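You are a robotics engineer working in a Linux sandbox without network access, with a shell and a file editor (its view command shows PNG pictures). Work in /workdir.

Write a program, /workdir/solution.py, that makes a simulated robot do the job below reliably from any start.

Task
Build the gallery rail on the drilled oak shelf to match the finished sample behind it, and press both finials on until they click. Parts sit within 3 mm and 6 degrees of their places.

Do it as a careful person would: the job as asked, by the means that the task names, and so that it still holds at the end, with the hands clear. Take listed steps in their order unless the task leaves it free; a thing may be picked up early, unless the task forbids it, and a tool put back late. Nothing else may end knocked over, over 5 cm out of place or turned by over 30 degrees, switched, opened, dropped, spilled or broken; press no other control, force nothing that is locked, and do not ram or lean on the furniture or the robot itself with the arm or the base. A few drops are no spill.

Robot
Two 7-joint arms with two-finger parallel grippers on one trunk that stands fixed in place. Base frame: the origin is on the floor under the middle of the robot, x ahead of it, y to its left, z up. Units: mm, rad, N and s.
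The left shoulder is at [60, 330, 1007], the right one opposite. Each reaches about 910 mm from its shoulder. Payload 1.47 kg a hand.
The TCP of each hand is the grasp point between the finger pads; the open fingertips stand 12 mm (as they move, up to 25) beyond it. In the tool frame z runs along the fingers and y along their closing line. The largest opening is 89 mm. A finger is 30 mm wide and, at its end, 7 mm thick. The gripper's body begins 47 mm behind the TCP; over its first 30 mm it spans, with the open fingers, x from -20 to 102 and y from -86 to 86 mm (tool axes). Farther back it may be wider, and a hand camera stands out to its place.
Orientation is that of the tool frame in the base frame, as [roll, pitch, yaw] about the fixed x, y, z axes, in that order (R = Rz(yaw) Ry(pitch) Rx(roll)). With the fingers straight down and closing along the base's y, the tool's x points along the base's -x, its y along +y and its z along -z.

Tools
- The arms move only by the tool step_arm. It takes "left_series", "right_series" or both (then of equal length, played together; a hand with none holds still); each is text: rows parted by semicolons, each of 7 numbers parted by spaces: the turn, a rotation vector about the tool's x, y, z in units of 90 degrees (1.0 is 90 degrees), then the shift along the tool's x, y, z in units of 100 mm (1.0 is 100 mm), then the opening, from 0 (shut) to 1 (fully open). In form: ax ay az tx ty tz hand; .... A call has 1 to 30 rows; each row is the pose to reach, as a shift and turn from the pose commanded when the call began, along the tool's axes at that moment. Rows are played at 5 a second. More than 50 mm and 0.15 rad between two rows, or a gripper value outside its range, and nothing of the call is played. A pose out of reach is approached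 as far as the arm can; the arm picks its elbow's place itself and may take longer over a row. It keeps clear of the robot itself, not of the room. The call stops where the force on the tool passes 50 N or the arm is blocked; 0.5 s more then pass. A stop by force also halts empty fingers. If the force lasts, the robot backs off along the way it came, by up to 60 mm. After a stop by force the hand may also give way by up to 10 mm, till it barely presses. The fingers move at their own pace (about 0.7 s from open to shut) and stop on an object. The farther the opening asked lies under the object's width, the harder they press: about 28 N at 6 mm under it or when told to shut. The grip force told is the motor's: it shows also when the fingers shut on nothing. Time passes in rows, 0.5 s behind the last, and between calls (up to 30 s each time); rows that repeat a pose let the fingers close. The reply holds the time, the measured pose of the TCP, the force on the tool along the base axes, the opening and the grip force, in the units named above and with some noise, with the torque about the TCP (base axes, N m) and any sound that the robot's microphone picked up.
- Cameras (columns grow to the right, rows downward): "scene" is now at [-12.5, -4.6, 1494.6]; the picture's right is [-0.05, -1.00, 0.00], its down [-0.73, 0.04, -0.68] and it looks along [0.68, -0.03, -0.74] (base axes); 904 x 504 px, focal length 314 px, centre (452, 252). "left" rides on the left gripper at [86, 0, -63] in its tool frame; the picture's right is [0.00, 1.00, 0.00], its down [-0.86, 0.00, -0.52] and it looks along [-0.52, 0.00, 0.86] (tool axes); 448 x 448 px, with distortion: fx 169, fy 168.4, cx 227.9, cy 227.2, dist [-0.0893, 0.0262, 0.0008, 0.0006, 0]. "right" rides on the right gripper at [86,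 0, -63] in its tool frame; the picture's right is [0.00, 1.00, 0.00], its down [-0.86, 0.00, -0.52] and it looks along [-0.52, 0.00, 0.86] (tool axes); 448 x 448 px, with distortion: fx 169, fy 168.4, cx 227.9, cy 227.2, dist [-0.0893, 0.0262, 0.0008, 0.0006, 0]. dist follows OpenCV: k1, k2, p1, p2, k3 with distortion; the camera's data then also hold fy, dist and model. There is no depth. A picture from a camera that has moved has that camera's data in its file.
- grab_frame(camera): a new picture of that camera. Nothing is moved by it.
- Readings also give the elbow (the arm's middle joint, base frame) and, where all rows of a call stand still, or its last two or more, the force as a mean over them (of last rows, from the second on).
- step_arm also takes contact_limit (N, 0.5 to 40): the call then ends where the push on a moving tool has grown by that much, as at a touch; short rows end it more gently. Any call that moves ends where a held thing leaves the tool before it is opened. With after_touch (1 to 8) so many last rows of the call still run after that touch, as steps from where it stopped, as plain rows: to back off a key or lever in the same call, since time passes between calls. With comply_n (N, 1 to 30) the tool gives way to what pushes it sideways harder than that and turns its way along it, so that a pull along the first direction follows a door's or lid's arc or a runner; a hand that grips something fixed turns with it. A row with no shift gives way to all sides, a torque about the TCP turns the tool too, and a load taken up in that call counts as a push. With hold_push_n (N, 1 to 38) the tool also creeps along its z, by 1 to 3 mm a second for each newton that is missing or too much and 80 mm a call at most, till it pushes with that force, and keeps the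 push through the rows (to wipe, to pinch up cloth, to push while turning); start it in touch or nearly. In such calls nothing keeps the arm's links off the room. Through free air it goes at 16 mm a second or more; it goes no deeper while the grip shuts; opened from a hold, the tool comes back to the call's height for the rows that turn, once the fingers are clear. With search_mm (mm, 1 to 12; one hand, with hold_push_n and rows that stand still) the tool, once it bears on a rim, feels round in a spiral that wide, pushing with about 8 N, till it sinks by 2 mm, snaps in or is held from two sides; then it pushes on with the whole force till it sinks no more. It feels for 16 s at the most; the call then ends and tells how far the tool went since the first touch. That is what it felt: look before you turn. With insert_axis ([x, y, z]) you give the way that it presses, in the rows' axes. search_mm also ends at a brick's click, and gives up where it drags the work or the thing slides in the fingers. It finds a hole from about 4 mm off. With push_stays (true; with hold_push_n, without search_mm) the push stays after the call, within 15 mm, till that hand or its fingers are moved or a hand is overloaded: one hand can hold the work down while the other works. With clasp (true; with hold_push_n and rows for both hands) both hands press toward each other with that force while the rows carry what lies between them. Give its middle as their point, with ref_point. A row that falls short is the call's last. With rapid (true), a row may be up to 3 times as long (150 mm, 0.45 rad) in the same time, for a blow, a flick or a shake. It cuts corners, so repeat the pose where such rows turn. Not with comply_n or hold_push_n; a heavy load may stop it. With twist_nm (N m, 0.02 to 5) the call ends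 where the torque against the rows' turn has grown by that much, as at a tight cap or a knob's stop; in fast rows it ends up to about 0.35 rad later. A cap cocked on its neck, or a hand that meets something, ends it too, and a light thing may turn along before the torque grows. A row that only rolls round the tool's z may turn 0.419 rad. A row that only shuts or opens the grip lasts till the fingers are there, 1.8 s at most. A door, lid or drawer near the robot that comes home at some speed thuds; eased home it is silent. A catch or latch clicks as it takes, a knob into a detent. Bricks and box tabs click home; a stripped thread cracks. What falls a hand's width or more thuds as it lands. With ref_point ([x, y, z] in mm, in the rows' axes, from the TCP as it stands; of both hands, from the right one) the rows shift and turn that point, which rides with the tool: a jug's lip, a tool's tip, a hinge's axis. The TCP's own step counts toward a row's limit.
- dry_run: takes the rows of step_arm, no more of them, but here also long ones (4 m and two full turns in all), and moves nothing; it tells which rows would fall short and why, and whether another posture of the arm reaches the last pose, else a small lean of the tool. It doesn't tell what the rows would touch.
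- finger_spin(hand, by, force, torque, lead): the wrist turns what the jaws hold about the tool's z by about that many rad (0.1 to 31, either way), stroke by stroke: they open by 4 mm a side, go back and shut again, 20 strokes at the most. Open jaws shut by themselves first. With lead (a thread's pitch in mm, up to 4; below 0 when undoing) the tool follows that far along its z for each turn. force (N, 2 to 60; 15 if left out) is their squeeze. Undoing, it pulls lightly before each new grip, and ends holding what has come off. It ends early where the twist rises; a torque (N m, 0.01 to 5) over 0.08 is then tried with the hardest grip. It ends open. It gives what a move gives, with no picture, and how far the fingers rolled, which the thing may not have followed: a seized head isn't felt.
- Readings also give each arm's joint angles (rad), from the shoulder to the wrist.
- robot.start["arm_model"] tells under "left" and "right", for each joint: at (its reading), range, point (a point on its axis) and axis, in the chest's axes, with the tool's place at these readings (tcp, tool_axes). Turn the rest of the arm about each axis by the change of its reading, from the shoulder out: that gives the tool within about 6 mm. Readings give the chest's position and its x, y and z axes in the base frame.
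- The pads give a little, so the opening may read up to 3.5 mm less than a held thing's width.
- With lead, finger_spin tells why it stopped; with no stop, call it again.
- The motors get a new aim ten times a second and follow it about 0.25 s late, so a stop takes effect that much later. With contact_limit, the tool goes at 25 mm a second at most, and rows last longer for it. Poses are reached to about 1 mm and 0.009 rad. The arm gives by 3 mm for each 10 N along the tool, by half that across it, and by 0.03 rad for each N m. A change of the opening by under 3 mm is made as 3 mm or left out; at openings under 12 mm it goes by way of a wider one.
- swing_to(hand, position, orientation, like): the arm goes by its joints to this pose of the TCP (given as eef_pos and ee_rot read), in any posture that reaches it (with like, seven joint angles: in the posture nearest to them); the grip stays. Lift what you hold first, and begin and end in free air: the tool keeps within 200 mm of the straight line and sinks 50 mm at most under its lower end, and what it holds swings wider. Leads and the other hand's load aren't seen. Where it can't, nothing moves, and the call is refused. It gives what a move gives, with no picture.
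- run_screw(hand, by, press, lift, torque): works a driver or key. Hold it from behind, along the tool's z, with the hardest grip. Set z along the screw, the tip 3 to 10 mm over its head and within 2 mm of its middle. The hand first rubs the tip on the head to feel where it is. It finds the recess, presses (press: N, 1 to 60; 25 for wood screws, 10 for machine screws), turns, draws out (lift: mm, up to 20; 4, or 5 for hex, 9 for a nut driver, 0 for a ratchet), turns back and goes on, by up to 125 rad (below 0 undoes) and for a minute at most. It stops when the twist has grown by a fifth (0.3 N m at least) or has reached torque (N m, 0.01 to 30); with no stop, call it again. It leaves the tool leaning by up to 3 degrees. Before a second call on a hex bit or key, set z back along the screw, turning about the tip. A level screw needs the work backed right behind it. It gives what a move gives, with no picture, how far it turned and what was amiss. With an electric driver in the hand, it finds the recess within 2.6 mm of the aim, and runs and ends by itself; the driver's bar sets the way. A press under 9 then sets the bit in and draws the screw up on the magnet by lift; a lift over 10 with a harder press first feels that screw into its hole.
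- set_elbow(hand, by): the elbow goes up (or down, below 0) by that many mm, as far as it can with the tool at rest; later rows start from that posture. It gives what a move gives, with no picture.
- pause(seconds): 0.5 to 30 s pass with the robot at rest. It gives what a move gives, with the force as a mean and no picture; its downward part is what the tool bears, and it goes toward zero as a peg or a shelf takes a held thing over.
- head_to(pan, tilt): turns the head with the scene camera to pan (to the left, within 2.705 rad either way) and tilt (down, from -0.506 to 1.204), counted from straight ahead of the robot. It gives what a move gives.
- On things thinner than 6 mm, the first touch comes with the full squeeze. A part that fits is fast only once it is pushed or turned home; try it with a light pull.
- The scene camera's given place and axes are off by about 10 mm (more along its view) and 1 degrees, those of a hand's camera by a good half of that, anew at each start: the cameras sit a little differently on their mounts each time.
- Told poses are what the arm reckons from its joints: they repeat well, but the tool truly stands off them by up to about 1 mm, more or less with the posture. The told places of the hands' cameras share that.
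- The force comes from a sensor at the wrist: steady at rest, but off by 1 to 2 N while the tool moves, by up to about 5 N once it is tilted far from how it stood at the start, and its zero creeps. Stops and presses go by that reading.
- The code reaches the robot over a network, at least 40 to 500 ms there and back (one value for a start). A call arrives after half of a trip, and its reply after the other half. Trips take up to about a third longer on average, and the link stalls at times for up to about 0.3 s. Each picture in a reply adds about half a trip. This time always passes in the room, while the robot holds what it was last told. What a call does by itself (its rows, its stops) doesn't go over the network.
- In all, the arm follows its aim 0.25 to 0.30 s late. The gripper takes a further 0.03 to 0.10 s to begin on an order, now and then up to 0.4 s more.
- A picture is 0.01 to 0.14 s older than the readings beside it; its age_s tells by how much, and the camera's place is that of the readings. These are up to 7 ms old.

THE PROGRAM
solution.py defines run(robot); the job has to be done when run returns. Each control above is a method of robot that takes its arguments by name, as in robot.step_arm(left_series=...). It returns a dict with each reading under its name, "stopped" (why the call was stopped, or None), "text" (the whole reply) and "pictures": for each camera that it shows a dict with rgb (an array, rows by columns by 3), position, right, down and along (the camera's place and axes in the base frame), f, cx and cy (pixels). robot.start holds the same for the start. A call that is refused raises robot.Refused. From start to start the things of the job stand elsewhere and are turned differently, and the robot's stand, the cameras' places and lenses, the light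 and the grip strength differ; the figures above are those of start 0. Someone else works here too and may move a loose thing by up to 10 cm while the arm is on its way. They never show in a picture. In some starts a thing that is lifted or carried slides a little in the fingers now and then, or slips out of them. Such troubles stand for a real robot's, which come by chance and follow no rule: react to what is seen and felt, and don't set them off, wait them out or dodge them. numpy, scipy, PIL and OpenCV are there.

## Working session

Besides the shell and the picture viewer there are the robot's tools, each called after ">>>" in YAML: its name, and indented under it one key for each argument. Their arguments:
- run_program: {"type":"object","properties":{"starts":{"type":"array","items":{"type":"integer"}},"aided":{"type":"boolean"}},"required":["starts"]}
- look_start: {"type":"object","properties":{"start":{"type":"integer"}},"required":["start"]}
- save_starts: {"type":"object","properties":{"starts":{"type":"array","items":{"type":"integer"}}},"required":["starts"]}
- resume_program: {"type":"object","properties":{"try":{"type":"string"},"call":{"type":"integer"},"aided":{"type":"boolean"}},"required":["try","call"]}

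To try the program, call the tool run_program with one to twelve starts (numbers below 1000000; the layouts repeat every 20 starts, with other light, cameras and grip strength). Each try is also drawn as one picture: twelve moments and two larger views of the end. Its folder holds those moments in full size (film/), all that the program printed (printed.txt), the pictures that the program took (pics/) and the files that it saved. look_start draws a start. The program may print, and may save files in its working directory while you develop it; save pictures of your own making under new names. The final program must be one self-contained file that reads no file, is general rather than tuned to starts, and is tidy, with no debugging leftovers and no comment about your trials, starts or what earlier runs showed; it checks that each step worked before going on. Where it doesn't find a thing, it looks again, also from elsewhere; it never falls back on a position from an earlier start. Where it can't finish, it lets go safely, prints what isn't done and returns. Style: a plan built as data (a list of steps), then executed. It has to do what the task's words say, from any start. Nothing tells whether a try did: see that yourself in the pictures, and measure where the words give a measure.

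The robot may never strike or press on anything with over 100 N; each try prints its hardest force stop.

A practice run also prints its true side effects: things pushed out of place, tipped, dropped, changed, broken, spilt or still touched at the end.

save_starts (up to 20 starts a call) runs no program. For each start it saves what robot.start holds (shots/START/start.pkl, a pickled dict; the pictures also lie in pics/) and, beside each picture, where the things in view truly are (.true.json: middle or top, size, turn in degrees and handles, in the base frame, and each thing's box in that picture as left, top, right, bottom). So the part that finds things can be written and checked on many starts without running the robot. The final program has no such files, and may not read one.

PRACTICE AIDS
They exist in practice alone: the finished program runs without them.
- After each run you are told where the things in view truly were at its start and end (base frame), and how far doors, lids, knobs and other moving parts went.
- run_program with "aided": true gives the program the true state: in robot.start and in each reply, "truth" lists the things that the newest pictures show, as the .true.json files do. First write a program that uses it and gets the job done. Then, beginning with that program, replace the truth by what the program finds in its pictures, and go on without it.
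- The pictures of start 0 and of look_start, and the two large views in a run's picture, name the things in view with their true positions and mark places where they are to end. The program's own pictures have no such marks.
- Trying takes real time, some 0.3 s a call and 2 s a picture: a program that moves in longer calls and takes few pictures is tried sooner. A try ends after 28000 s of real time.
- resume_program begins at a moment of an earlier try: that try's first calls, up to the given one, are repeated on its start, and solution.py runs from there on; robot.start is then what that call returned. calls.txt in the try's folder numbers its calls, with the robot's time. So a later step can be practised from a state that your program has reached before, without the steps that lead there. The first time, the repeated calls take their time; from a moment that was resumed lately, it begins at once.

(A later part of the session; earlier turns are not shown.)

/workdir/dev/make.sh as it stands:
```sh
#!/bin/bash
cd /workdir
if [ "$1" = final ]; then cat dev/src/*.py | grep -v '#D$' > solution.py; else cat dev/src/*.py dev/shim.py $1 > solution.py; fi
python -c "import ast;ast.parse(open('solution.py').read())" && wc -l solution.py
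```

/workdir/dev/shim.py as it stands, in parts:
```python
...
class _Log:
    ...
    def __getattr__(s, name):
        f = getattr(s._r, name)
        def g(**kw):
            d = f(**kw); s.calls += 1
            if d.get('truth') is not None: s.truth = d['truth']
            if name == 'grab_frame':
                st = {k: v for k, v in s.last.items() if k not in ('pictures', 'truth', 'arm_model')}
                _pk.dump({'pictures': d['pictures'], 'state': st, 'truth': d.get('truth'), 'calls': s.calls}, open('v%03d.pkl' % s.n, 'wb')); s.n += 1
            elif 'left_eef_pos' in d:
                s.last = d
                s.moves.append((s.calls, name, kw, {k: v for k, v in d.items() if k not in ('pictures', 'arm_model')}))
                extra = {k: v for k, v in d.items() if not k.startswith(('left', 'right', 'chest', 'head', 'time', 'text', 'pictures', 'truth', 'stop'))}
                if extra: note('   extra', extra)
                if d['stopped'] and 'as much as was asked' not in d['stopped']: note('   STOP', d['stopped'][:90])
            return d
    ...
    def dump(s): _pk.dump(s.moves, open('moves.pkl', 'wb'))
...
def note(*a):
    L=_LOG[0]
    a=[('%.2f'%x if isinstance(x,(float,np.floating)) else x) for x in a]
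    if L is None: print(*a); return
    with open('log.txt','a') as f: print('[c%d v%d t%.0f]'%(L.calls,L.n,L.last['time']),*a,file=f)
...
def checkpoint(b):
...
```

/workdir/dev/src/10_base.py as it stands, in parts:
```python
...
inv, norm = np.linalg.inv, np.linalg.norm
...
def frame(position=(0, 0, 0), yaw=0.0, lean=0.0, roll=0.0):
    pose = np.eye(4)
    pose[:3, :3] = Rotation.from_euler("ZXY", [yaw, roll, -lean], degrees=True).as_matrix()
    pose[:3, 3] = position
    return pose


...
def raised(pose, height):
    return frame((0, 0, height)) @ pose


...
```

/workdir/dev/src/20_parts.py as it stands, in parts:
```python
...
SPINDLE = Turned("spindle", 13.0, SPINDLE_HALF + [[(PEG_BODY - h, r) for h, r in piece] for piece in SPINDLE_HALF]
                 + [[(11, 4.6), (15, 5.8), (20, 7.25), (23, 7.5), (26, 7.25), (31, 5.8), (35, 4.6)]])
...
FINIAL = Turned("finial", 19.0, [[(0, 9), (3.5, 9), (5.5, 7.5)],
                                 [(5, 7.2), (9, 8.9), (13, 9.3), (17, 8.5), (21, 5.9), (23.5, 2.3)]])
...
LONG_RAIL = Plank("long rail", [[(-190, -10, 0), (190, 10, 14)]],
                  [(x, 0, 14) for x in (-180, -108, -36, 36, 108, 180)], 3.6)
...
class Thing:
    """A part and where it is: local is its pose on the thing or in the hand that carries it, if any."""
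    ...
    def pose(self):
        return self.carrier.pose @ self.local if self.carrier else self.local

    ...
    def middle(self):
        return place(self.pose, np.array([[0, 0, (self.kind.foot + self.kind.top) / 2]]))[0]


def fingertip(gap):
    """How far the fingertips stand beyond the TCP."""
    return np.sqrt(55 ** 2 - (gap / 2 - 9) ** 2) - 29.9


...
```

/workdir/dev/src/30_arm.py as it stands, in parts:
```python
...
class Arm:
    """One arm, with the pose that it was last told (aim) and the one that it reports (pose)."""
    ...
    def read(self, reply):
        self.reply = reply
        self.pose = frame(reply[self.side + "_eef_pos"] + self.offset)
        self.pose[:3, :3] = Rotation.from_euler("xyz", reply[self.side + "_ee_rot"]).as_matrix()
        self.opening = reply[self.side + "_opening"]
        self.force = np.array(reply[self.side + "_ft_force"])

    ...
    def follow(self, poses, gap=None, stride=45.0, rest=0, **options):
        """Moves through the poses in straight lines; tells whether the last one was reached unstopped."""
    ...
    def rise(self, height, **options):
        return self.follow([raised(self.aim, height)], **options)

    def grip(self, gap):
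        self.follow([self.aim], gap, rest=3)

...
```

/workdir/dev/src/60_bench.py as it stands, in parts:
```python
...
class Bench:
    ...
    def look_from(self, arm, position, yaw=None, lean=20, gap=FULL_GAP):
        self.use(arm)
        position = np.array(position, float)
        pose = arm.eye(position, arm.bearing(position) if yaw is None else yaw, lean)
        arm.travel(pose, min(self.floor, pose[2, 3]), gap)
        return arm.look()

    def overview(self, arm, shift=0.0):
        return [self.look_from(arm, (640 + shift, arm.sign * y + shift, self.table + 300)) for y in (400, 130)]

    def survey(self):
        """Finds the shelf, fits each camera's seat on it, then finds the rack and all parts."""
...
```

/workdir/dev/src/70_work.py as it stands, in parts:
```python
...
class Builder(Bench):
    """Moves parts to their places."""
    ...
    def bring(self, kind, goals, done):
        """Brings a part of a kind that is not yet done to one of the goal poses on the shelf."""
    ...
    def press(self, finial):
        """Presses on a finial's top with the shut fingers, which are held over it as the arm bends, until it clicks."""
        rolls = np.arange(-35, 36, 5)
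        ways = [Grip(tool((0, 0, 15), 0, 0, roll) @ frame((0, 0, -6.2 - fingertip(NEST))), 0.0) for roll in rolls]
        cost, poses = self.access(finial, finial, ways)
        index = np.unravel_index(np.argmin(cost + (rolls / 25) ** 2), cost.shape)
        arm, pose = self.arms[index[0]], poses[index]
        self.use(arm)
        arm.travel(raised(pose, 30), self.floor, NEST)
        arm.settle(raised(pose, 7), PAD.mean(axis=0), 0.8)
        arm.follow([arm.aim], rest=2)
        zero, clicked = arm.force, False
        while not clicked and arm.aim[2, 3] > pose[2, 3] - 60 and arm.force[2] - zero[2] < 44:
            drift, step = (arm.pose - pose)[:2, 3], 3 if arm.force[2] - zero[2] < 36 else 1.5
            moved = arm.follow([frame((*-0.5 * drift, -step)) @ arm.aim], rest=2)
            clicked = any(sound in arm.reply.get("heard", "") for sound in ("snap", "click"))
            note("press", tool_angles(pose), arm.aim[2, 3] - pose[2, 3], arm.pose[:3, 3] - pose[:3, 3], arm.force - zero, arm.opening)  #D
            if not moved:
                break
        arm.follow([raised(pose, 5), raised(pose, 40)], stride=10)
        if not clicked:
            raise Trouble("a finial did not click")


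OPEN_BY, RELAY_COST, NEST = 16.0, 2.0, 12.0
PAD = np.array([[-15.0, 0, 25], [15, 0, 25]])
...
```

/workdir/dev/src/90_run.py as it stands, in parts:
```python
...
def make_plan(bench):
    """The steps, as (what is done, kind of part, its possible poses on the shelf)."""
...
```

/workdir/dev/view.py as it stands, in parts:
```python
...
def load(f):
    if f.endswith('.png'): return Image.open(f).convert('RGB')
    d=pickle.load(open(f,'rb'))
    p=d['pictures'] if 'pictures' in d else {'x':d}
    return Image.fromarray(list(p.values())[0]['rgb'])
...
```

>>> resume_program:
  try: "019_start10"
  call: 447
  aided: true

```text
start 10: the program ran to its end; ended at 831 s after 72 calls; force stops 0; side effects: none; picture: runs/020_start10/film.png
truly, at the start (base frame, mm): drilled oak shelf middle [762.0, 59.0, 751.0], turned 83.0 degrees; turned spindle middle [676.0, 421.0, 781.0], turned -90.0 degrees; turned spindle middle [676.0, 385.0, 781.0], turned -90.0 degrees; turned spindle middle [676.0, 349.0, 781.0], turned -90.0 degrees; turned spindle middle [676.0, 313.0, 781.0], turned -90.0 degrees; turned spindle middle [724.0, 421.0, 781.0], turned -90.0 degrees; turned spindle middle [724.0, 385.0, 781.0], turned -90.0 degrees; turned spindle middle [724.0, 349.0, 781.0], turned -90.0 degrees; turned spindle middle [724.0, 313.0, 781.0], turned -90.0 degrees; dark corner post middle [676.0, 457.0, 788.0], turned -90.0 degrees; short top rail middle [741.0, -253.0, 747.0], turned -102.0 degrees; dark corner post middle [724.0, 457.0, 788.0], turned -90.0 degrees; short top rail middle [704.0, -343.0, 747.0], turned -95.0 degrees; long top rail middle [570.0, 107.0, 747.0], turned -93.0 degrees; dark finial middle [586.0, -249.0, 752.0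], turned -66.0 degrees; dark finial middle [547.0, -208.0, 752.0], turned -105.0 degrees
truly, at the end (base frame, mm): drilled oak shelf middle [761.0, 59.0, 751.0], turned 83.0 degrees; turned spindle middle [837.0, 158.0, 784.0], turned -154.0 degrees; turned spindle middle [827.0, 87.0, 784.0], turned -156.0 degrees; turned spindle middle [809.0, -56.0, 784.0], turned -167.0 degrees; turned spindle middle [738.0, -120.0, 784.0], turned 177.0 degrees; turned spindle middle [725.0, 245.0, 784.0], turned -110.0 degrees; turned spindle middle [784.0, 237.0, 784.0], turned -144.0 degrees; turned spindle middle [818.0, 15.0, 784.0], turned -167.0 degrees; turned spindle middle [679.0, -112.0, 784.0], turned -175.0 degrees; short top rail middle [739.0, -120.0, 814.0], turned 83.0 degrees; dark corner post middle [846.0, 229.0, 791.0], turned -175.0 degrees; short top rail middle [784.0, 238.0, 814.0], turned 83.0 degrees; long top rail middle [823.0, 51.0, 814.0], turned -97.0 degrees; dark finial middle [846.0, 229.0, 833.0], turned -37.0 degrees; dark finial middle [800.0, -128.0, 833.0], turned 177.0 degrees
```

```bash
cd /workdir; grep -v "sink" runs/020_start10/log.txt | cut -c1-200 | head -70
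```

```text
[c447 v0 t717] ===== press a finial on [ -62. -180.   60.]
[c447 v0 t717] route 0.40 left finial [ 587.92 -249.52  753.31] [-28.09  28.    -0.  ] grip [-5.16  2.98 31.2 ] -> [845.17 228.87 833.34] [ 2.47 27.94  0.01] final
[c449 v1 t721] refresh finial [-1.34  1.42 -0.15  0.01  0.   -0.31] 0.96
[c453 v1 t727] gripped 18.50 [0.8 0.5 0.3] [ 0.79 -0.2  -0.12  0.25  0.19 -0.09]
[c456 v2 t733] in hand [ 0.08 -0.32  0.12  0.01  0.02  0.01] 0.57 at [ 0. 60.  0.]
[c456 v2 t733] in hand [ 0.06 -0.33  0.52  0.01 -0.9   0.01] 0.57 at [ 0. 60.  0.]
[c458 v3 t735] refresh shelf [ 0.34  1.39 -0.    0.   -0.    0.19] 0.96
[c463 v3 t744] put [0. 0.] from [-0.08  0.47 13.95 -0.03 -0.08 -0.01] to [-0.49  0.06  2.06 -0.17 -0.12 -0.13] 18.50
[c469 v3 t756] press [ 62.69  -0.06 -24.99] 4.00 [-0.44 -0.53  3.01] [-0.1  0.   0. ] 11.50
[c470 v3 t758] press [ 62.69  -0.06 -24.99] 1.00 [-0.14 -0.43  0.91] [-0.1  0.   1.9] 11.80
[c471 v3 t759] press [ 62.69  -0.06 -24.99] -2.00 [ 1.16 -0.03  0.21] [-0.3 -0.2  4.3] 11.80
[c472 v3 t760] press [ 62.69  -0.06 -24.99] -5.00 [ 0.26 -0.03 -0.09] [-0.2 -0.1  7.1] 12.60
[c473 v3 t761] press [ 62.69  -0.06 -24.99] -8.00 [ 1.06 -0.23  0.01] [-0.5 -0.2  9. ] 12.60
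[c474 v3 t763] press [ 62.69  -0.06 -24.99] -11.00 [ 1.46  0.27 -0.39] [-0.7 -0.3 11.3] 12.60
[c475 v3 t764] press [ 62.69  -0.06 -24.99] -14.00 [ 0.96 -0.03 -1.19] [ 0.1  0.  13.1] 12.90
[c476 v3 t765] press [ 62.69  -0.06 -24.99] -17.00 [ 1.06  0.27 -1.39] [ 0.1 -0.1 15.3] 12.90
[c477 v3 t767]    extra {'heard': 'snap'}
[c477 v3 t767] press [ 62.69  -0.06 -24.99] -20.00 [ 1.26  0.07 -1.89] [-1.3  0.1 17.9] 12.90
[c478 v3 t769] ===== press a finial on [-62. 180.  60.]
[c478 v3 t769] route 0.55 right finial [ 547.45 -209.56  753.32] [70.19 20.   -0.  ] grip [-2.6  -7.14 30.71] -> [ 798.97 -126.51  833.39] [ 2.66 19.94  0.01] final
[c482 v4 t776] refresh finial [-0.07 -0.05 -0.28 -0.01  0.01 13.84] 0.97
[c487 v4 t783] gripped 18.10 [-0.3  0.4  1.2] [ 0.03  0.16  0.13  0.07 -0.17  0.03]
[c490 v5 t788] in hand [0.38 0.48 0.46 0.   0.03 0.  ] 0.73 at [  0. -48.   0.]
[c490 v5 t788] in hand [ 0.34  0.47  0.67 -0.   -0.83  0.  ] 0.73 at [  0. -48.   0.]
[c492 v6 t790] refresh shelf [-0.2  -2.19  0.    0.   -0.    0.41] 0.98
[c500 v6 t802] put [0. 0.] from [-0.15 -0.31 14.02 -0.07  0.25 -0.15] to [ 0.03  0.13  1.44  0.04  0.21 -0.15] 18.10
[c506 v6 t813] press [-46.95  -0.06  20.01] 4.00 [-1.17  0.35  2.52] [-0.4  0.2  0.1] 11.50
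[c507 v6 t814] press [-46.95  -0.06  20.01] 1.00 [-0.07  0.35  0.32] [-0.2 -0.6 -0.1] 11.50
[c508 v6 t816] press [-46.95  -0.06  20.01] -2.00 [ 0.43  0.45 -0.08] [-0.5 -0.6  2.8] 11.80
[c509 v6 t817] press [-46.95  -0.06  20.01] -5.00 [ 0.53  0.45 -0.58] [-0.5 -0.5  5.5] 12.90
[c510 v6 t818] press [-46.95  -0.06  20.01] -8.00 [ 1.13 -0.25 -0.98] [-0.8 -0.2  7.5] 13.30
[c511 v6 t819] press [-46.95  -0.06  20.01] -11.00 [ 1.43  0.15 -1.38] [-0.8 -0.5 10.2] 13.70
[c512 v6 t820] press [-46.95  -0.06  20.01] -14.00 [ 1.43  0.05 -1.58] [-1.1 -0.2 12.9] 13.70
[c513 v6 t822] press [-46.95  -0.06  20.01] -17.00 [ 1.13  0.35 -1.58] [-0.8 -0.8 14.7] 13.70
[c514 v6 t823] press [-46.95  -0.06  20.01] -20.00 [ 0.93  0.15 -1.68] [-0.8 -0.2 17. ] 13.70
[c515 v6 t824] press [-46.95  -0.06  20.01] -23.00 [ 1.13  0.45 -1.88] [-1.3 -0.8 19.3] 13.70
[c516 v6 t826]    extra {'heard': 'snap'}
[c516 v6 t826] press [-46.95  -0.06  20.01] -26.00 [ 0.93 -0.05 -2.88] [-1.9 -0.7 21.7] 13.30
[c517 v6 t827]    STOP stopped in row 6 (right hand): the held thing left the tool; the commanded pose is now the
```

```bash
cd /workdir; python - <<'E'
p='dev/src/70_work.py'; s=open(p).read()
s=s.replace("OPEN_BY, RELAY_COST, NEST = 16.0, 2.0, 12.0","OPEN_BY, RELAY_COST, NEST = 16.0, 2.0, 10.0")
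s=s.replace("-6.2 - fingertip(NEST)","-7 - fingertip(NEST)")
s=s.replace("""        arm.follow([raised(pose, 5), raised(pose, 40)], stride=10)
""","""        arm.follow([raised(pose, 2)], stride=10)
        arm.follow([raised(pose, 40)], 3 * NEST)
""")
open(p,'w').write(s)
p='dev/shim.py'; s=open(p).read()
s=s.replace("""        def g(**kw):
            d = f(**kw); s.calls += 1
""","""        def g(**kw):
            if name == 'step_arm' and s.__dict__.get('drop_in') is not None:
                key = [k for k in kw if k.endswith('series')][0]; rows = kw[key].split('; ')
                if len(rows) > s.drop_in and 'contact_limit' not in kw:
                    n, s.drop_in = s.drop_in, None; gap = (s.last[key[:-6] + 'opening'] + 9) / 88.7
                    rows = rows[:n] + [r.rsplit(' ', 1)[0] + ' %.3f' % gap for r in rows[n:n + 4]]
                    g(**{key: '; '.join(rows)}); note('   DEV DROP after row', n)
                    return g(**{key: '; '.join(['0 0 0 0 0 0 0'] * 3)})
                s.drop_in -= len(rows)
                if s.drop_in < 0: s.drop_in = None
            d = f(**kw); s.calls += 1
""")
s+='''
def truth_of(robot):
    T=robot.truth; return T['things'] if isinstance(T,dict) else T
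'''
open(p,'w').write(s)
E
cat > dev/t_drop.py <<'E'

_grip=Arm.grip
def _g(s,gap):
    _grip(s,gap)
    if gap==0 and DROP[0]: s.robot.drop_in=int(RNG.integers(3,DROP[0])); DROP[0]=0
Arm.grip=_g
DROP=[0]
def run(robot):
    global RNG
    seed=int(abs(robot.start['left_eef_pos'][0]*10+robot.start['pictures']['left']['f']*1000)); RNG=np.random.default_rng(seed)
    robot = _Log(robot)
    b, done = Builder(robot), []
    b.done=done
    try:
        b.survey(); plan=make_plan(b)
        mode=seed%2; k=int(RNG.integers(2,6))
        drops=set(range(k,10)) if mode==0 else set()
        drops|={10,11,12,13,14} if mode else {11,13}
        if mode and RNG.random()<.5: drops.discard(10)
        if mode==0: drops-=set(sorted(i for i in drops if i<10 and plan[i][1] is SPINDLE)[3:]); skip=set(range(k,15))-drops
        else: skip=set()
        print('mode',mode,k)
        for i,(name, kind, goals) in enumerate(plan):
            if i in skip: continue
            note("=====", name, goals[0][:3, 3]); DROP[0]=(9 if kind is LONG_RAIL else 13) if i in drops else 0
            try: done.append(b.bring(kind, goals, done))
            except Trouble as t:
                note('TROUBLE',t); robot.drop_in=None
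                for arm in b.arms:
                    if arm.load: note('lost',arm.load.kind.name,arm.pose[:3,3]); b.things.remove(arm.load); arm.load=None
                    if not arm.parked: arm.rise(30); arm.grip(40)
        b.things.append(Thing(FINIAL,frame((0,900,835))))
        checkpoint(b); note('SEARCH')
        for arm in b.arms:
            b.overview(arm)
            for y in (130,20): b.look_from(arm,(b.shelf.middle[0],b.shelf.middle[1]+arm.sign*y,b.table+220))
        T={}
        for n in range(robot.n-8,robot.n):
            t=_pk.load(open('v%03d.pkl'%n,'rb'))['truth']; t=t['things'] if isinstance(t,dict) else t
            for x in t: T[(x['name'],)+tuple(np.round(np.array(x['centre'])/6))]=x
        odd=[]
        for t in T.values():
            c=np.array(t['centre'])
            if 'shelf' not in t['name'] and min(norm(c-x.middle) for x in b.things)>9 and all(norm(c-o)>5 for o in odd):
                odd.append(c); note('ODD',t['name'],t['centre'],t['tilt'],t['yaw']); print(t['name'],t['centre'],t['tilt'])
                arm=b.arms[int(c[1]<0)]
                if c[2]>700:
                    for d in (-35,35): b.look_from(arm,(c[0],c[1]+d,max(c[2]+170,960)))
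    finally:
        robot.dump()
E
dev/make.sh dev/t_drop.py
```

```text
1182 solution.py
```

>>> run_program:
  starts: [20,21,22,24,26,28,29,31,33,35]
  aided: true

```text
start 20: the program ran to its end; ended at 344 s after 213 calls; force stops 0; side effects: none; picture: runs/021_start20/film.png
truly, at the start (base frame, mm): drilled oak shelf middle [745.0, -10.0, 751.0], turned -90.0 degrees; turned spindle middle [676.0, 371.0, 781.0], turned -90.0 degrees; turned spindle middle [676.0, 335.0, 781.0], turned -90.0 degrees; turned spindle middle [676.0, 299.0, 781.0], turned -90.0 degrees; turned spindle middle [676.0, 263.0, 781.0], turned -90.0 degrees; turned spindle middle [724.0, 371.0, 781.0], turned -90.0 degrees; turned spindle middle [724.0, 335.0, 781.0], turned -90.0 degrees; turned spindle middle [724.0, 299.0, 781.0], turned -90.0 degrees; turned spindle middle [724.0, 263.0, 781.0], turned -90.0 degrees; dark corner post middle [676.0, 407.0, 788.0], turned -90.0 degrees; short top rail middle [755.0, -305.0, 747.0], turned -81.0 degrees; dark corner post middle [724.0, 407.0, 788.0], turned -90.0 degrees; short top rail middle [716.0, -395.0, 747.0], turned -108.0 degrees; long top rail middle [561.0, -3.0, 747.0], turned -90.0 degrees; dark finial middle [597.0, -241.0, 752.0], turned -67.0 degrees; dark finial middle [640.0, -312.0, 752.0], turned -112.0 degrees
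truly, at the end (base frame, mm): drilled oak shelf middle [745.0, -10.0, 751.0], turned -90.0 degrees; turned spindle middle [676.0, 371.0, 781.0], turned -90.0 degrees; turned spindle middle [676.0, 335.0, 781.0], turned -138.0 degrees; turned spindle middle [580.0, 183.0, 748.0], turned 180.0 degrees; turned spindle middle [805.0, -190.0, 784.0], turned -100.0 degrees; turned spindle middle [724.0, 371.0, 781.0], turned -90.0 degrees; turned spindle middle [724.0, 335.0, 781.0], turned -90.0 degrees; turned spindle middle [724.0, 299.0, 781.0], turned -90.0 degrees; turned spindle middle [745.0, -190.0, 784.0], turned 172.0 degrees; dark corner post middle [676.0, 407.0, 788.0], turned -75.0 degrees; short top rail middle [756.0, -159.0, 768.0], turned -82.0 degrees; dark corner post middle [724.0, 407.0, 788.0], turned -90.0 degrees; short top rail middle [716.0, -395.0, 747.0], turned -108.0 degrees; long top rail middle [561.0, -3.0, 747.0], turned -90.0 degrees; dark finial middle [597.0, -241.0, 752.0], turned -67.0 degrees; dark finial middle [681.0, -191.0, 773.0], turned -106.0 degrees
mode 0 2
turned spindle [676.0, 335.0, 781.0] 0
turned spindle [580.0, 183.0, 748.0] 90
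dark corner post [676.0, 407.0, 788.0] 0
short top rail [756.0, -159.0, 768.0] 0
dark finial [681.0, -191.0, 773.0] 0

start 21: the program ran to its end; ended at 802 s after 481 calls; force stops 0; side effects: gr finial2 on the floor; picture: runs/021_start21/film.png
truly, at the start (base frame, mm): drilled oak shelf middle [745.0, 90.0, 751.0], turned -90.0 degrees; turned spindle middle [676.0, 471.0, 781.0], turned -90.0 degrees; turned spindle middle [676.0, 435.0, 781.0], turned -90.0 degrees; turned spindle middle [676.0, 399.0, 781.0], turned -90.0 degrees; turned spindle middle [676.0, 363.0, 781.0], turned -90.0 degrees; turned spindle middle [724.0, 471.0, 781.0], turned -90.0 degrees; turned spindle middle [724.0, 435.0, 781.0], turned -90.0 degrees; turned spindle middle [724.0, 399.0, 781.0], turned -90.0 degrees; turned spindle middle [724.0, 363.0, 781.0], turned -90.0 degrees; dark corner post middle [676.0, 507.0, 788.0], turned -90.0 degrees; short top rail middle [771.0, -196.0, 747.0], turned -86.0 degrees; dark corner post middle [724.0, 507.0, 788.0], turned -90.0 degrees; short top rail middle [750.0, -282.0, 747.0], turned -103.0 degrees; long top rail middle [581.0, 51.0, 747.0], turned -88.0 degrees; dark finial middle [566.0, -199.0, 752.0], turned -85.0 degrees; dark finial middle [608.0, -247.0, 749.0], turned -154.0 degrees
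truly, at the end (base frame, mm): drilled oak shelf middle [745.0, 90.0, 751.0], turned -90.0 degrees; turned spindle middle [805.0, 270.0, 784.0], turned -101.0 degrees; turned spindle middle [683.0, 198.0, 784.0], turned -149.0 degrees; turned spindle middle [599.0, 222.0, 748.0], turned 16.0 degrees; turned spindle middle [683.0, 54.0, 784.0], turned -158.0 degrees; turned spindle middle [745.0, 270.0, 784.0], turned 175.0 degrees; turned spindle middle [683.0, -18.0, 784.0], turned -168.0 degrees; turned spindle middle [745.0, -90.0, 784.0], turned 169.0 degrees; turned spindle middle [805.0, -90.0, 784.0], turned -172.0 degrees; dark corner post middle [683.0, -90.0, 791.0], turned -176.0 degrees; short top rail middle [749.0, -149.0, 747.0], turned -87.0 degrees; dark corner post middle [683.0, 270.0, 791.0], turned -110.0 degrees; short top rail middle [670.0, -179.0, 747.0], turned 43.0 degrees; long top rail middle [580.0, 52.0, 747.0], turned -88.0 degrees; dark finial middle [666.0, -140.0, 749.0], turned 132.0 degrees; finished sample shelf middle [988.0, 45.0, 792.0], turned -100.0 degrees
mode 1 3
turned spindle [599.0, 222.0, 748.0] 90
short top rail [749.0, -149.0, 747.0] 0
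short top rail [670.0, -179.0, 747.0] 180
long top rail [580.0, 52.0, 747.0] 0
dark finial [666.0, -140.0, 749.0] 88
dark finial [461.0, 146.0, 9.0] 89

start 22: the program ran to its end; ended at 832 s after 481 calls; force stops 0; side effects: none; picture: runs/021_start22/film.png
truly, at the start (base frame, mm): drilled oak shelf middle [745.0, 90.0, 751.0], turned -90.0 degrees; turned spindle middle [676.0, 471.0, 781.0], turned -90.0 degrees; turned spindle middle [676.0, 435.0, 781.0], turned -90.0 degrees; turned spindle middle [676.0, 399.0, 781.0], turned -90.0 degrees; turned spindle middle [676.0, 363.0, 781.0], turned -90.0 degrees; turned spindle middle [724.0, 471.0, 781.0], turned -90.0 degrees; turned spindle middle [724.0, 435.0, 781.0], turned -90.0 degrees; turned spindle middle [724.0, 399.0, 781.0], turned -90.0 degrees; turned spindle middle [724.0, 363.0, 781.0], turned -90.0 degrees; dark corner post middle [676.0, 507.0, 788.0], turned -90.0 degrees; short top rail middle [711.0, -197.0, 747.0], turned -105.0 degrees; dark corner post middle [724.0, 507.0, 788.0], turned -90.0 degrees; short top rail middle [709.0, -291.0, 747.0], turned -82.0 degrees; long top rail middle [593.0, 157.0, 747.0], turned -98.0 degrees; dark finial middle [607.0, -117.0, 749.0], turned -154.0 degrees; dark finial middle [527.0, -240.0, 752.0], turned -66.0 degrees
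truly, at the end (base frame, mm): drilled oak shelf middle [745.0, 90.0, 751.0], turned -90.0 degrees; turned spindle middle [805.0, 270.0, 784.0], turned -102.0 degrees; turned spindle middle [683.0, 198.0, 784.0], turned -148.0 degrees; turned spindle middle [683.0, 126.0, 784.0], turned -158.0 degrees; turned spindle middle [683.0, 54.0, 784.0], turned -158.0 degrees; turned spindle middle [745.0, 270.0, 784.0], turned -161.0 degrees; turned spindle middle [683.0, -18.0, 784.0], turned -167.0 degrees; turned spindle middle [745.0, -90.0, 784.0], turned 168.0 degrees; turned spindle middle [805.0, -90.0, 784.0], turned -171.0 degrees; dark corner post middle [683.0, -90.0, 791.0], turned -178.0 degrees; short top rail middle [667.0, -179.0, 747.0], turned 57.0 degrees; dark corner post middle [683.0, 270.0, 791.0], turned -110.0 degrees; short top rail middle [718.0, -240.0, 747.0], turned -91.0 degrees; long top rail middle [592.0, 157.0, 747.0], turned -98.0 degrees; dark finial middle [583.0, -106.0, 749.0], turned 124.0 degrees; dark finial middle [645.0, -366.0, 749.0], turned 57.0 degrees
mode 1 2
short top rail [667.0, -179.0, 747.0] 180
short top rail [718.0, -240.0, 747.0] 0
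long top rail [592.0, 157.0, 747.0] 0
dark finial [583.0, -106.0, 749.0] 88
dark finial [645.0, -366.0, 749.0] 88

start 24: the program ran to its end; ended at 332 s after 221 calls; force stops 0; side effects: none; picture: runs/021_start24/film.png
truly, at the start (base frame, mm): drilled oak shelf middle [745.0, -60.0, 751.0], turned -90.0 degrees; turned spindle middle [676.0, 321.0, 781.0], turned -90.0 degrees; turned spindle middle [676.0, 285.0, 781.0], turned -90.0 degrees; turned spindle middle [676.0, 249.0, 781.0], turned -90.0 degrees; turned spindle middle [676.0, 213.0, 781.0], turned -90.0 degrees; turned spindle middle [724.0, 321.0, 781.0], turned -90.0 degrees; turned spindle middle [724.0, 285.0, 781.0], turned -90.0 degrees; turned spindle middle [724.0, 249.0, 781.0], turned -90.0 degrees; turned spindle middle [724.0, 213.0, 781.0], turned -90.0 degrees; dark corner post middle [676.0, 357.0, 788.0], turned -90.0 degrees; short top rail middle [707.0, -355.0, 747.0], turned -95.0 degrees; dark corner post middle [724.0, 357.0, 788.0], turned -90.0 degrees; short top rail middle [726.0, -436.0, 747.0], turned -85.0 degrees; long top rail middle [586.0, -122.0, 747.0], turned 74.0 degrees; dark finial middle [556.0, -357.0, 752.0], turned -90.0 degrees; dark finial middle [559.0, -401.0, 752.0], turned -94.0 degrees
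truly, at the end (base frame, mm): drilled oak shelf middle [745.0, -60.0, 751.0], turned -90.0 degrees; turned spindle middle [641.0, 170.0, 748.0], turned 111.0 degrees; turned spindle middle [705.0, 286.0, 773.0], turned 50.0 degrees; turned spindle middle [745.0, -240.0, 784.0], turned -165.0 degrees; turned spindle middle [805.0, -240.0, 784.0], turned -109.0 degrees; turned spindle middle [724.0, 321.0, 781.0], turned -89.0 degrees; turned spindle middle [727.0, 282.0, 782.0], turned -98.0 degrees; turned spindle middle [724.0, 249.0, 781.0], turned -90.0 degrees; turned spindle middle [600.0, 95.0, 748.0], turned 3.0 degrees; dark corner post middle [709.0, 314.0, 768.0], turned -135.0 degrees; short top rail middle [707.0, -355.0, 747.0], turned -95.0 degrees; dark corner post middle [758.0, 151.0, 752.0], turned -87.0 degrees; short top rail middle [723.0, -290.0, 760.0], turned 50.0 degrees; long top rail middle [586.0, -122.0, 747.0], turned 74.0 degrees; dark finial middle [556.0, -357.0, 752.0], turned -90.0 degrees; dark finial middle [580.0, -432.0, 749.0], turned 97.0 degrees
mode 0 2
turned spindle [641.0, 170.0, 748.0] 90
turned spindle [705.0, 286.0, 773.0] 69
turned spindle [600.0, 95.0, 748.0] 90
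dark corner post [709.0, 314.0, 768.0] 90
dark corner post [758.0, 151.0, 752.0] 90
short top rail [723.0, -290.0, 760.0] 165
dark finial [580.0, -432.0, 749.0] 88

start 26: the program ran to its end; ended at 620 s after 424 calls; force stops 0; side effects: gr finial1 on the floor; gr finial2 on the floor; picture: runs/021_start26/film.png
truly, at the start (base frame, mm): drilled oak shelf middle [745.0, 40.0, 751.0], turned -90.0 degrees; turned spindle middle [676.0, 421.0, 781.0], turned -90.0 degrees; turned spindle middle [676.0, 385.0, 781.0], turned -90.0 degrees; turned spindle middle [676.0, 349.0, 781.0], turned -90.0 degrees; turned spindle middle [676.0, 313.0, 781.0], turned -90.0 degrees; turned spindle middle [724.0, 421.0, 781.0], turned -90.0 degrees; turned spindle middle [724.0, 385.0, 781.0], turned -90.0 degrees; turned spindle middle [724.0, 349.0, 781.0], turned -90.0 degrees; turned spindle middle [724.0, 313.0, 781.0], turned -90.0 degrees; dark corner post middle [676.0, 457.0, 788.0], turned -90.0 degrees; short top rail middle [770.0, -212.0, 747.0], turned -86.0 degrees; dark corner post middle [724.0, 457.0, 788.0], turned -90.0 degrees; short top rail middle [686.0, -365.0, 747.0], turned 48.0 degrees; long top rail middle [570.0, -11.0, 747.0], turned -95.0 degrees; dark finial middle [644.0, -253.0, 752.0], turned -89.0 degrees; dark finial middle [562.0, -300.0, 752.0], turned -61.0 degrees
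truly, at the end (base frame, mm): drilled oak shelf middle [745.0, 40.0, 751.0], turned -90.0 degrees; turned spindle middle [805.0, 220.0, 784.0], turned -112.0 degrees; turned spindle middle [599.0, 167.0, 748.0], turned -178.0 degrees; turned spindle middle [683.0, 76.0, 784.0], turned -159.0 degrees; turned spindle middle [683.0, 4.0, 784.0], turned -168.0 degrees; turned spindle middle [745.0, 220.0, 784.0], turned -160.0 degrees; turned spindle middle [706.0, 258.0, 765.0], turned 26.0 degrees; turned spindle middle [745.0, -140.0, 784.0], turned 176.0 degrees; turned spindle middle [805.0, -140.0, 784.0], turned 173.0 degrees; dark corner post middle [617.0, -126.0, 755.0], turned -93.0 degrees; short top rail middle [740.0, -275.0, 747.0], turned -99.0 degrees; dark corner post middle [683.0, 220.0, 791.0], turned -110.0 degrees; short top rail middle [686.0, -365.0, 747.0], turned 48.0 degrees; long top rail middle [585.0, 17.0, 747.0], turned -89.0 degrees
mode 1 4
turned spindle [599.0, 167.0, 748.0] 90
turned spindle [706.0, 258.0, 765.0] 97
dark corner post [617.0, -126.0, 755.0] 83
short top rail [740.0, -275.0, 747.0] 0
long top rail [585.0, 17.0, 747.0] 0
dark finial [26.0, -374.0, 9.0] 88
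dark finial [108.0, -541.0, 9.0] 89

start 28: the program ran to its end; ended at 321 s after 217 calls; force stops 0; side effects: none; picture: runs/021_start28/film.png
truly, at the start (base frame, mm): drilled oak shelf middle [745.0, -10.0, 751.0], turned -90.0 degrees; turned spindle middle [676.0, 371.0, 781.0], turned -90.0 degrees; turned spindle middle [676.0, 335.0, 781.0], turned -90.0 degrees; turned spindle middle [676.0, 299.0, 781.0], turned -90.0 degrees; turned spindle middle [676.0, 263.0, 781.0], turned -90.0 degrees; turned spindle middle [724.0, 371.0, 781.0], turned -90.0 degrees; turned spindle middle [724.0, 335.0, 781.0], turned -90.0 degrees; turned spindle middle [724.0, 299.0, 781.0], turned -90.0 degrees; turned spindle middle [724.0, 263.0, 781.0], turned -90.0 degrees; dark corner post middle [676.0, 407.0, 788.0], turned -90.0 degrees; short top rail middle [716.0, -287.0, 747.0], turned -95.0 degrees; dark corner post middle [724.0, 407.0, 788.0], turned -90.0 degrees; short top rail middle [738.0, -386.0, 747.0], turned -104.0 degrees; long top rail middle [579.0, -50.0, 747.0], turned -94.0 degrees; dark finial middle [607.0, -307.0, 752.0], turned -98.0 degrees; dark finial middle [530.0, -323.0, 752.0], turned -58.0 degrees
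truly, at the end (base frame, mm): drilled oak shelf middle [745.0, -10.0, 751.0], turned -90.0 degrees; turned spindle middle [617.0, 136.0, 748.0], turned 9.0 degrees; turned spindle middle [699.0, 338.0, 777.0], turned -74.0 degrees; turned spindle middle [644.0, 207.0, 749.0], turned 155.0 degrees; turned spindle middle [805.0, -190.0, 784.0], turned -100.0 degrees; turned spindle middle [724.0, 371.0, 781.0], turned -90.0 degrees; turned spindle middle [727.0, 333.0, 782.0], turned -91.0 degrees; turned spindle middle [724.0, 299.0, 781.0], turned -90.0 degrees; turned spindle middle [745.0, -190.0, 784.0], turned 171.0 degrees; dark corner post middle [710.0, 360.0, 768.0], turned -174.0 degrees; short top rail middle [715.0, -287.0, 747.0], turned -94.0 degrees; dark corner post middle [705.0, 158.0, 771.0], turned 177.0 degrees; short top rail middle [756.0, -242.0, 748.0], turned 83.0 degrees; long top rail middle [579.0, -50.0, 747.0], turned -94.0 degrees; dark finial middle [676.0, -220.0, 756.0], turned -126.0 degrees; dark finial middle [530.0, -323.0, 752.0], turned -58.0 degrees
mode 0 2
turned spindle [617.0, 136.0, 748.0] 90
turned spindle [699.0, 338.0, 777.0] 53
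turned spindle [644.0, 207.0, 749.0] 97
dark corner post [710.0, 360.0, 768.0] 90
dark corner post [705.0, 158.0, 771.0] 90
short top rail [756.0, -242.0, 748.0] 176
dark finial [676.0, -220.0, 756.0] 51

start 29: the program ran to its end; ended at 464 s after 280 calls; force stops 0; side effects: none; picture: runs/021_start29/film.png
truly, at the start (base frame, mm): drilled oak shelf middle [745.0, -10.0, 751.0], turned -90.0 degrees; turned spindle middle [676.0, 371.0, 781.0], turned -90.0 degrees; turned spindle middle [676.0, 335.0, 781.0], turned -90.0 degrees; turned spindle middle [676.0, 299.0, 781.0], turned -90.0 degrees; turned spindle middle [676.0, 263.0, 781.0], turned -90.0 degrees; turned spindle middle [724.0, 371.0, 781.0], turned -90.0 degrees; turned spindle middle [724.0, 335.0, 781.0], turned -90.0 degrees; turned spindle middle [724.0, 299.0, 781.0], turned -90.0 degrees; turned spindle middle [724.0, 263.0, 781.0], turned -90.0 degrees; dark corner post middle [676.0, 407.0, 788.0], turned -90.0 degrees; short top rail middle [767.0, -294.0, 747.0], turned -86.0 degrees; dark corner post middle [724.0, 407.0, 788.0], turned -90.0 degrees; short top rail middle [696.0, -412.0, 747.0], turned -53.0 degrees; long top rail middle [605.0, -53.0, 747.0], turned -81.0 degrees; dark finial middle [571.0, -299.0, 752.0], turned -57.0 degrees; dark finial middle [527.0, -287.0, 752.0], turned -85.0 degrees
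truly, at the end (base frame, mm): drilled oak shelf middle [745.0, -10.0, 751.0], turned -90.0 degrees; turned spindle middle [680.0, 21.0, 768.0], turned 179.0 degrees; turned spindle middle [624.0, 16.0, 748.0], turned 172.0 degrees; turned spindle middle [683.0, -118.0, 784.0], turned -179.0 degrees; turned spindle middle [805.0, -190.0, 784.0], turned -101.0 degrees; turned spindle middle [724.0, 371.0, 781.0], turned -90.0 degrees; turned spindle middle [724.0, 335.0, 781.0], turned -90.0 degrees; turned spindle middle [698.0, 213.0, 764.0], turned -179.0 degrees; turned spindle middle [745.0, -190.0, 784.0], turned -159.0 degrees; dark corner post middle [683.0, -190.0, 791.0], turned -78.0 degrees; short top rail middle [767.0, -295.0, 747.0], turned -86.0 degrees; dark corner post middle [554.0, 147.0, 750.0], turned -92.0 degrees; short top rail middle [667.0, -284.0, 752.0], turned -44.0 degrees; long top rail middle [605.0, -53.0, 747.0], turned -81.0 degrees; dark finial middle [683.0, -190.0, 835.0], turned -52.0 degrees; dark finial middle [527.0, -287.0, 752.0], turned -85.0 degrees
mode 0 4
turned spindle [680.0, 21.0, 768.0] 90
turned spindle [624.0, 16.0, 748.0] 90
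turned spindle [698.0, 213.0, 764.0] 90
dark corner post [554.0, 147.0, 750.0] 90
short top rail [667.0, -284.0, 752.0] 72
dark finial [683.0, -190.0, 835.0] 0

start 31: the program ran to its end; ended at 868 s after 470 calls; force stops 0; side effects: none; picture: runs/021_start31/film.png
truly, at the start (base frame, mm): drilled oak shelf middle [745.0, -10.0, 751.0], turned -90.0 degrees; turned spindle middle [676.0, 371.0, 781.0], turned -90.0 degrees; turned spindle middle [676.0, 335.0, 781.0], turned -90.0 degrees; turned spindle middle [676.0, 299.0, 781.0], turned -90.0 degrees; turned spindle middle [676.0, 263.0, 781.0], turned -90.0 degrees; turned spindle middle [724.0, 371.0, 781.0], turned -90.0 degrees; turned spindle middle [724.0, 335.0, 781.0], turned -90.0 degrees; turned spindle middle [724.0, 299.0, 781.0], turned -90.0 degrees; turned spindle middle [724.0, 263.0, 781.0], turned -90.0 degrees; dark corner post middle [676.0, 407.0, 788.0], turned -90.0 degrees; short top rail middle [698.0, -268.0, 747.0], turned -99.0 degrees; dark corner post middle [724.0, 407.0, 788.0], turned -90.0 degrees; short top rail middle [760.0, -395.0, 747.0], turned -104.0 degrees; long top rail middle [554.0, -18.0, 747.0], turned -86.0 degrees; dark finial middle [560.0, -272.0, 752.0], turned -64.0 degrees; dark finial middle [654.0, -387.0, 749.0], turned -135.0 degrees
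truly, at the end (base frame, mm): drilled oak shelf middle [745.0, -10.0, 751.0], turned -90.0 degrees; turned spindle middle [683.0, 26.0, 784.0], turned -108.0 degrees; turned spindle middle [683.0, -46.0, 784.0], turned -168.0 degrees; turned spindle middle [683.0, -118.0, 784.0], turned -177.0 degrees; turned spindle middle [805.0, -190.0, 784.0], turned -88.0 degrees; turned spindle middle [745.0, 170.0, 784.0], turned -160.0 degrees; turned spindle middle [805.0, 170.0, 784.0], turned -148.0 degrees; turned spindle middle [683.0, 98.0, 784.0], turned -157.0 degrees; turned spindle middle [745.0, -190.0, 784.0], turned 168.0 degrees; dark corner post middle [683.0, -190.0, 791.0], turned -75.0 degrees; short top rail middle [749.0, -10.0, 768.0], turned -91.0 degrees; dark corner post middle [683.0, 170.0, 791.0], turned -110.0 degrees; short top rail middle [745.0, -190.0, 814.0], turned -90.0 degrees; long top rail middle [548.0, -17.0, 747.0], turned -85.0 degrees; dark finial middle [625.0, -180.0, 749.0], turned -145.0 degrees; dark finial middle [588.0, -168.0, 749.0], turned 103.0 degrees
mode 1 3
long top rail [548.0, -17.0, 747.0] 0
dark finial [625.0, -180.0, 749.0] 88
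dark finial [588.0, -168.0, 749.0] 88
short top rail [749.0, -10.0, 768.0] 0

start 33: the program ran to its end; ended at 736 s after 405 calls; force stops 0; side effects: none; picture: runs/021_start33/film.png
truly, at the start (base frame, mm): drilled oak shelf middle [745.0, 40.0, 751.0], turned -90.0 degrees; turned spindle middle [676.0, 421.0, 781.0], turned -90.0 degrees; turned spindle middle [676.0, 385.0, 781.0], turned -90.0 degrees; turned spindle middle [676.0, 349.0, 781.0], turned -90.0 degrees; turned spindle middle [676.0, 313.0, 781.0], turned -90.0 degrees; turned spindle middle [724.0, 421.0, 781.0], turned -90.0 degrees; turned spindle middle [724.0, 385.0, 781.0], turned -90.0 degrees; turned spindle middle [724.0, 349.0, 781.0], turned -90.0 degrees; turned spindle middle [724.0, 313.0, 781.0], turned -90.0 degrees; dark corner post middle [676.0, 457.0, 788.0], turned -90.0 degrees; short top rail middle [704.0, -258.0, 747.0], turned -97.0 degrees; dark corner post middle [724.0, 457.0, 788.0], turned -90.0 degrees; short top rail middle [709.0, -326.0, 747.0], turned -104.0 degrees; long top rail middle [572.0, 68.0, 747.0], turned -95.0 degrees; dark finial middle [530.0, -236.0, 752.0], turned -122.0 degrees; dark finial middle [602.0, -252.0, 749.0], turned 62.0 degrees
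truly, at the end (base frame, mm): drilled oak shelf middle [745.0, 40.0, 751.0], turned -90.0 degrees; turned spindle middle [805.0, 220.0, 784.0], turned -111.0 degrees; turned spindle middle [683.0, 148.0, 784.0], turned -159.0 degrees; turned spindle middle [608.0, 271.0, 748.0], turned -2.0 degrees; turned spindle middle [683.0, 4.0, 784.0], turned -168.0 degrees; turned spindle middle [745.0, 220.0, 784.0], turned -160.0 degrees; turned spindle middle [683.0, -68.0, 784.0], turned -169.0 degrees; turned spindle middle [745.0, -140.0, 784.0], turned 178.0 degrees; turned spindle middle [610.0, 94.0, 748.0], turned -14.0 degrees; dark corner post middle [683.0, -140.0, 791.0], turned -79.0 degrees; short top rail middle [744.0, -260.0, 750.0], turned -122.0 degrees; dark corner post middle [683.0, 220.0, 791.0], turned -110.0 degrees; short top rail middle [745.0, -139.0, 814.0], turned -90.0 degrees; long top rail middle [574.0, 68.0, 747.0], turned -95.0 degrees; dark finial middle [610.0, -205.0, 752.0], turned -118.0 degrees; dark finial middle [602.0, -252.0, 749.0], turned 62.0 degrees
mode 1 4
turned spindle [608.0, 271.0, 748.0] 90
turned spindle [610.0, 94.0, 748.0] 90
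short top rail [744.0, -260.0, 750.0] 90
long top rail [574.0, 68.0, 747.0] 0
dark finial [610.0, -205.0, 752.0] 0

start 35: the program ran to its end; ended at 723 s after 439 calls; force stops 0; side effects: none; picture: runs/021_start35/film.png
truly, at the start (base frame, mm): drilled oak shelf middle [755.0, 97.0, 751.0], turned -89.0 degrees; turned spindle middle [676.0, 471.0, 781.0], turned -90.0 degrees; turned spindle middle [676.0, 435.0, 781.0], turned -90.0 degrees; turned spindle middle [676.0, 399.0, 781.0], turned -90.0 degrees; turned spindle middle [676.0, 363.0, 781.0], turned -90.0 degrees; turned spindle middle [724.0, 471.0, 781.0], turned -90.0 degrees; turned spindle middle [724.0, 435.0, 781.0], turned -90.0 degrees; turned spindle middle [724.0, 399.0, 781.0], turned -90.0 degrees; turned spindle middle [724.0, 363.0, 781.0], turned -90.0 degrees; dark corner post middle [676.0, 507.0, 788.0], turned -90.0 degrees; short top rail middle [744.0, -197.0, 747.0], turned -75.0 degrees; dark corner post middle [724.0, 507.0, 788.0], turned -90.0 degrees; short top rail middle [724.0, -281.0, 747.0], turned -72.0 degrees; long top rail middle [560.0, 93.0, 747.0], turned -100.0 degrees; dark finial middle [598.0, -180.0, 749.0], turned -134.0 degrees; dark finial middle [566.0, -235.0, 752.0], turned -95.0 degrees
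truly, at the end (base frame, mm): drilled oak shelf middle [755.0, 97.0, 751.0], turned -89.0 degrees; turned spindle middle [811.0, 278.0, 784.0], turned -110.0 degrees; turned spindle middle [690.0, 204.0, 784.0], turned -146.0 degrees; turned spindle middle [692.0, 132.0, 784.0], turned -157.0 degrees; turned spindle middle [693.0, 60.0, 784.0], turned -157.0 degrees; turned spindle middle [751.0, 277.0, 784.0], turned -159.0 degrees; turned spindle middle [695.0, -12.0, 784.0], turned -168.0 degrees; turned spindle middle [758.0, -83.0, 784.0], turned 170.0 degrees; turned spindle middle [739.0, 49.0, 769.0], turned 107.0 degrees; dark corner post middle [696.0, -84.0, 791.0], turned -69.0 degrees; short top rail middle [759.0, -82.0, 814.0], turned -88.0 degrees; dark corner post middle [689.0, 276.0, 791.0], turned -109.0 degrees; short top rail middle [718.0, -171.0, 750.0], turned -98.0 degrees; long top rail middle [547.0, 91.0, 750.0], turned -101.0 degrees; dark finial middle [640.0, -135.0, 749.0], turned 91.0 degrees; dark finial middle [673.0, -309.0, 749.0], turned 165.0 degrees
mode 1 5
turned spindle [739.0, 49.0, 769.0] 90
short top rail [718.0, -171.0, 750.0] 90
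long top rail [547.0, 91.0, 750.0] 90
dark finial [640.0, -135.0, 749.0] 88
dark finial [673.0, -309.0, 749.0] 88
```

```bash
cd /workdir
for s in 20 21 22 24 26 28 29 31 33 35; do echo "== $s: natural $(grep -c 'STOP.*held thing left' runs/021_start$s/log.txt) dev $(grep -c 'DEV DROP' runs/021_start$s/log.txt)"; grep -A1 "DEV DROP\|held thing" runs/021_start$s/log.txt >/dev/null; grep "TROUBLE" runs/021_start$s/log.txt | grep -v slipped; grep "SEARCH\|ODD" runs/021_start$s/log.txt | sed 's/\[c[0-9]* //; s/ t[0-9]*\]//' | tr '\n' ';' ; echo; done
```

```text
== 20: natural 0 dev 5
[c137 v22 t235] TROUBLE the fingers met something above the spindle
[c141 v23 t242] TROUBLE the rack is not where it was
v26 SEARCH;v34 ODD turned spindle [676.0, 335.0, 781.0] 0 -138.00;v36 ODD turned spindle [580.0, 183.0, 748.0] 90 180.00;v38 ODD dark corner post [676.0, 407.0, 788.0] 0 -75.00;v40 ODD short top rail [756.0, -159.0, 768.0] 0 -82.00;v42 ODD dark finial [681.0, -191.0, 773.0] 0 -106.00;
== 21: natural 2 dev 4
v45 SEARCH;v53 ODD turned spindle [599.0, 222.0, 748.0] 90 16.00;v55 ODD short top rail [749.0, -149.0, 747.0] 0 -87.00;v57 ODD short top rail [670.0, -179.0, 747.0] 180 43.00;v59 ODD long top rail [580.0, 52.0, 747.0] 0 -88.00;v61 ODD dark finial [666.0, -140.0, 749.0] 88 132.00;v63 ODD dark finial [461.0, 146.0, 9.0] 89 160.00;
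== 22: natural 0 dev 4
[c435 v47 t756] TROUBLE the finial is not where it was
v47 SEARCH;v55 ODD short top rail [667.0, -179.0, 747.0] 180 57.00;v57 ODD short top rail [718.0, -240.0, 747.0] 0 -91.00;v59 ODD long top rail [592.0, 157.0, 747.0] 0 -98.00;v61 ODD dark finial [583.0, -106.0, 749.0] 88 124.00;v63 ODD dark finial [645.0, -366.0, 749.0] 88 57.00;
== 24: natural 0 dev 7
v25 SEARCH;v33 ODD turned spindle [641.0, 170.0, 748.0] 90 111.00;v35 ODD turned spindle [705.0, 286.0, 773.0] 69 50.00;v37 ODD turned spindle [600.0, 95.0, 748.0] 90 3.00;v39 ODD dark corner post [709.0, 314.0, 768.0] 90 -135.00;v41 ODD dark corner post [758.0, 151.0, 752.0] 90 -87.00;v43 ODD short top rail [723.0, -290.0, 760.0] 165 50.00;v45 ODD dark finial [580.0, -432.0, 749.0] 88 97.00;
== 26: natural 2 dev 3
[c332 v44 t485] TROUBLE the fingers did not close on the short rail
[c336 v45 t491] TROUBLE the short rail is not where it was
v49 SEARCH;v57 ODD turned spindle [599.0, 167.0, 748.0] 90 -178.00;v59 ODD turned spindle [706.0, 258.0, 765.0] 97 26.00;v61 ODD dark corner post [617.0, -126.0, 755.0] 83 -93.00;v63 ODD short top rail [740.0, -275.0, 747.0] 0 -99.00;v65 ODD long top rail [585.0, 17.0, 747.0] 0 -89.00;v67 ODD dark finial [26.0, -374.0, 9.0] 88 -8.00;v67 ODD dark finial [108.0, -541.0, 9.0] 89 142.00;
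== 28: natural 0 dev 7
v25 SEARCH;v33 ODD turned spindle [617.0, 136.0, 748.0] 90 9.00;v35 ODD turned spindle [699.0, 338.0, 777.0] 53 -74.00;v37 ODD turned spindle [644.0, 207.0, 749.0] 97 155.00;v39 ODD dark corner post [710.0, 360.0, 768.0] 90 -174.00;v41 ODD dark corner post [705.0, 158.0, 771.0] 90 177.00;v43 ODD short top rail [756.0, -242.0, 748.0] 176 83.00;v45 ODD dark finial [676.0, -220.0, 756.0] 51 -126.00;
== 29: natural 0 dev 6
v30 SEARCH;v38 ODD turned spindle [680.0, 21.0, 768.0] 90 179.00;v40 ODD turned spindle [624.0, 16.0, 748.0] 90 172.00;v42 ODD turned spindle [698.0, 213.0, 764.0] 90 -179.00;v44 ODD dark corner post [554.0, 147.0, 750.0] 90 -92.00;v46 ODD short top rail [667.0, -284.0, 752.0] 72 -44.00;v48 ODD dark finial [683.0, -190.0, 835.0] 0 -52.00;
== 31: natural 0 dev 4
v49 SEARCH;v57 ODD long top rail [548.0, -17.0, 747.0] 0 -85.00;v59 ODD dark finial [625.0, -180.0, 749.0] 88 -145.00;v61 ODD dark finial [588.0, -168.0, 749.0] 88 103.00;v63 ODD short top rail [749.0, -10.0, 768.0] 0 -91.00;
== 33: natural 2 dev 2
[c353 v44 t650] TROUBLE the finial is not where it was
[c357 v45 t656] TROUBLE the finial is not where it was
v45 SEARCH;v53 ODD turned spindle [608.0, 271.0, 748.0] 90 -2.00;v55 ODD turned spindle [610.0, 94.0, 748.0] 90 -14.00;v57 ODD short top rail [744.0, -260.0, 750.0] 90 -122.00;v59 ODD long top rail [574.0, 68.0, 747.0] 0 -95.00;v61 ODD dark finial [610.0, -205.0, 752.0] 0 -118.00;
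== 35: natural 0 dev 4
[c43 v15 t85] TROUBLE the shelf is not where it was
v49 SEARCH;v57 ODD turned spindle [739.0, 49.0, 769.0] 90 107.00;v59 ODD short top rail [718.0, -171.0, 750.0] 90 -98.00;v61 ODD long top rail [547.0, 91.0, 750.0] 90 -101.00;v63 ODD dark finial [640.0, -135.0, 749.0] 88 91.00;v65 ODD dark finial [673.0, -309.0, 749.0] 88 165.00;
```

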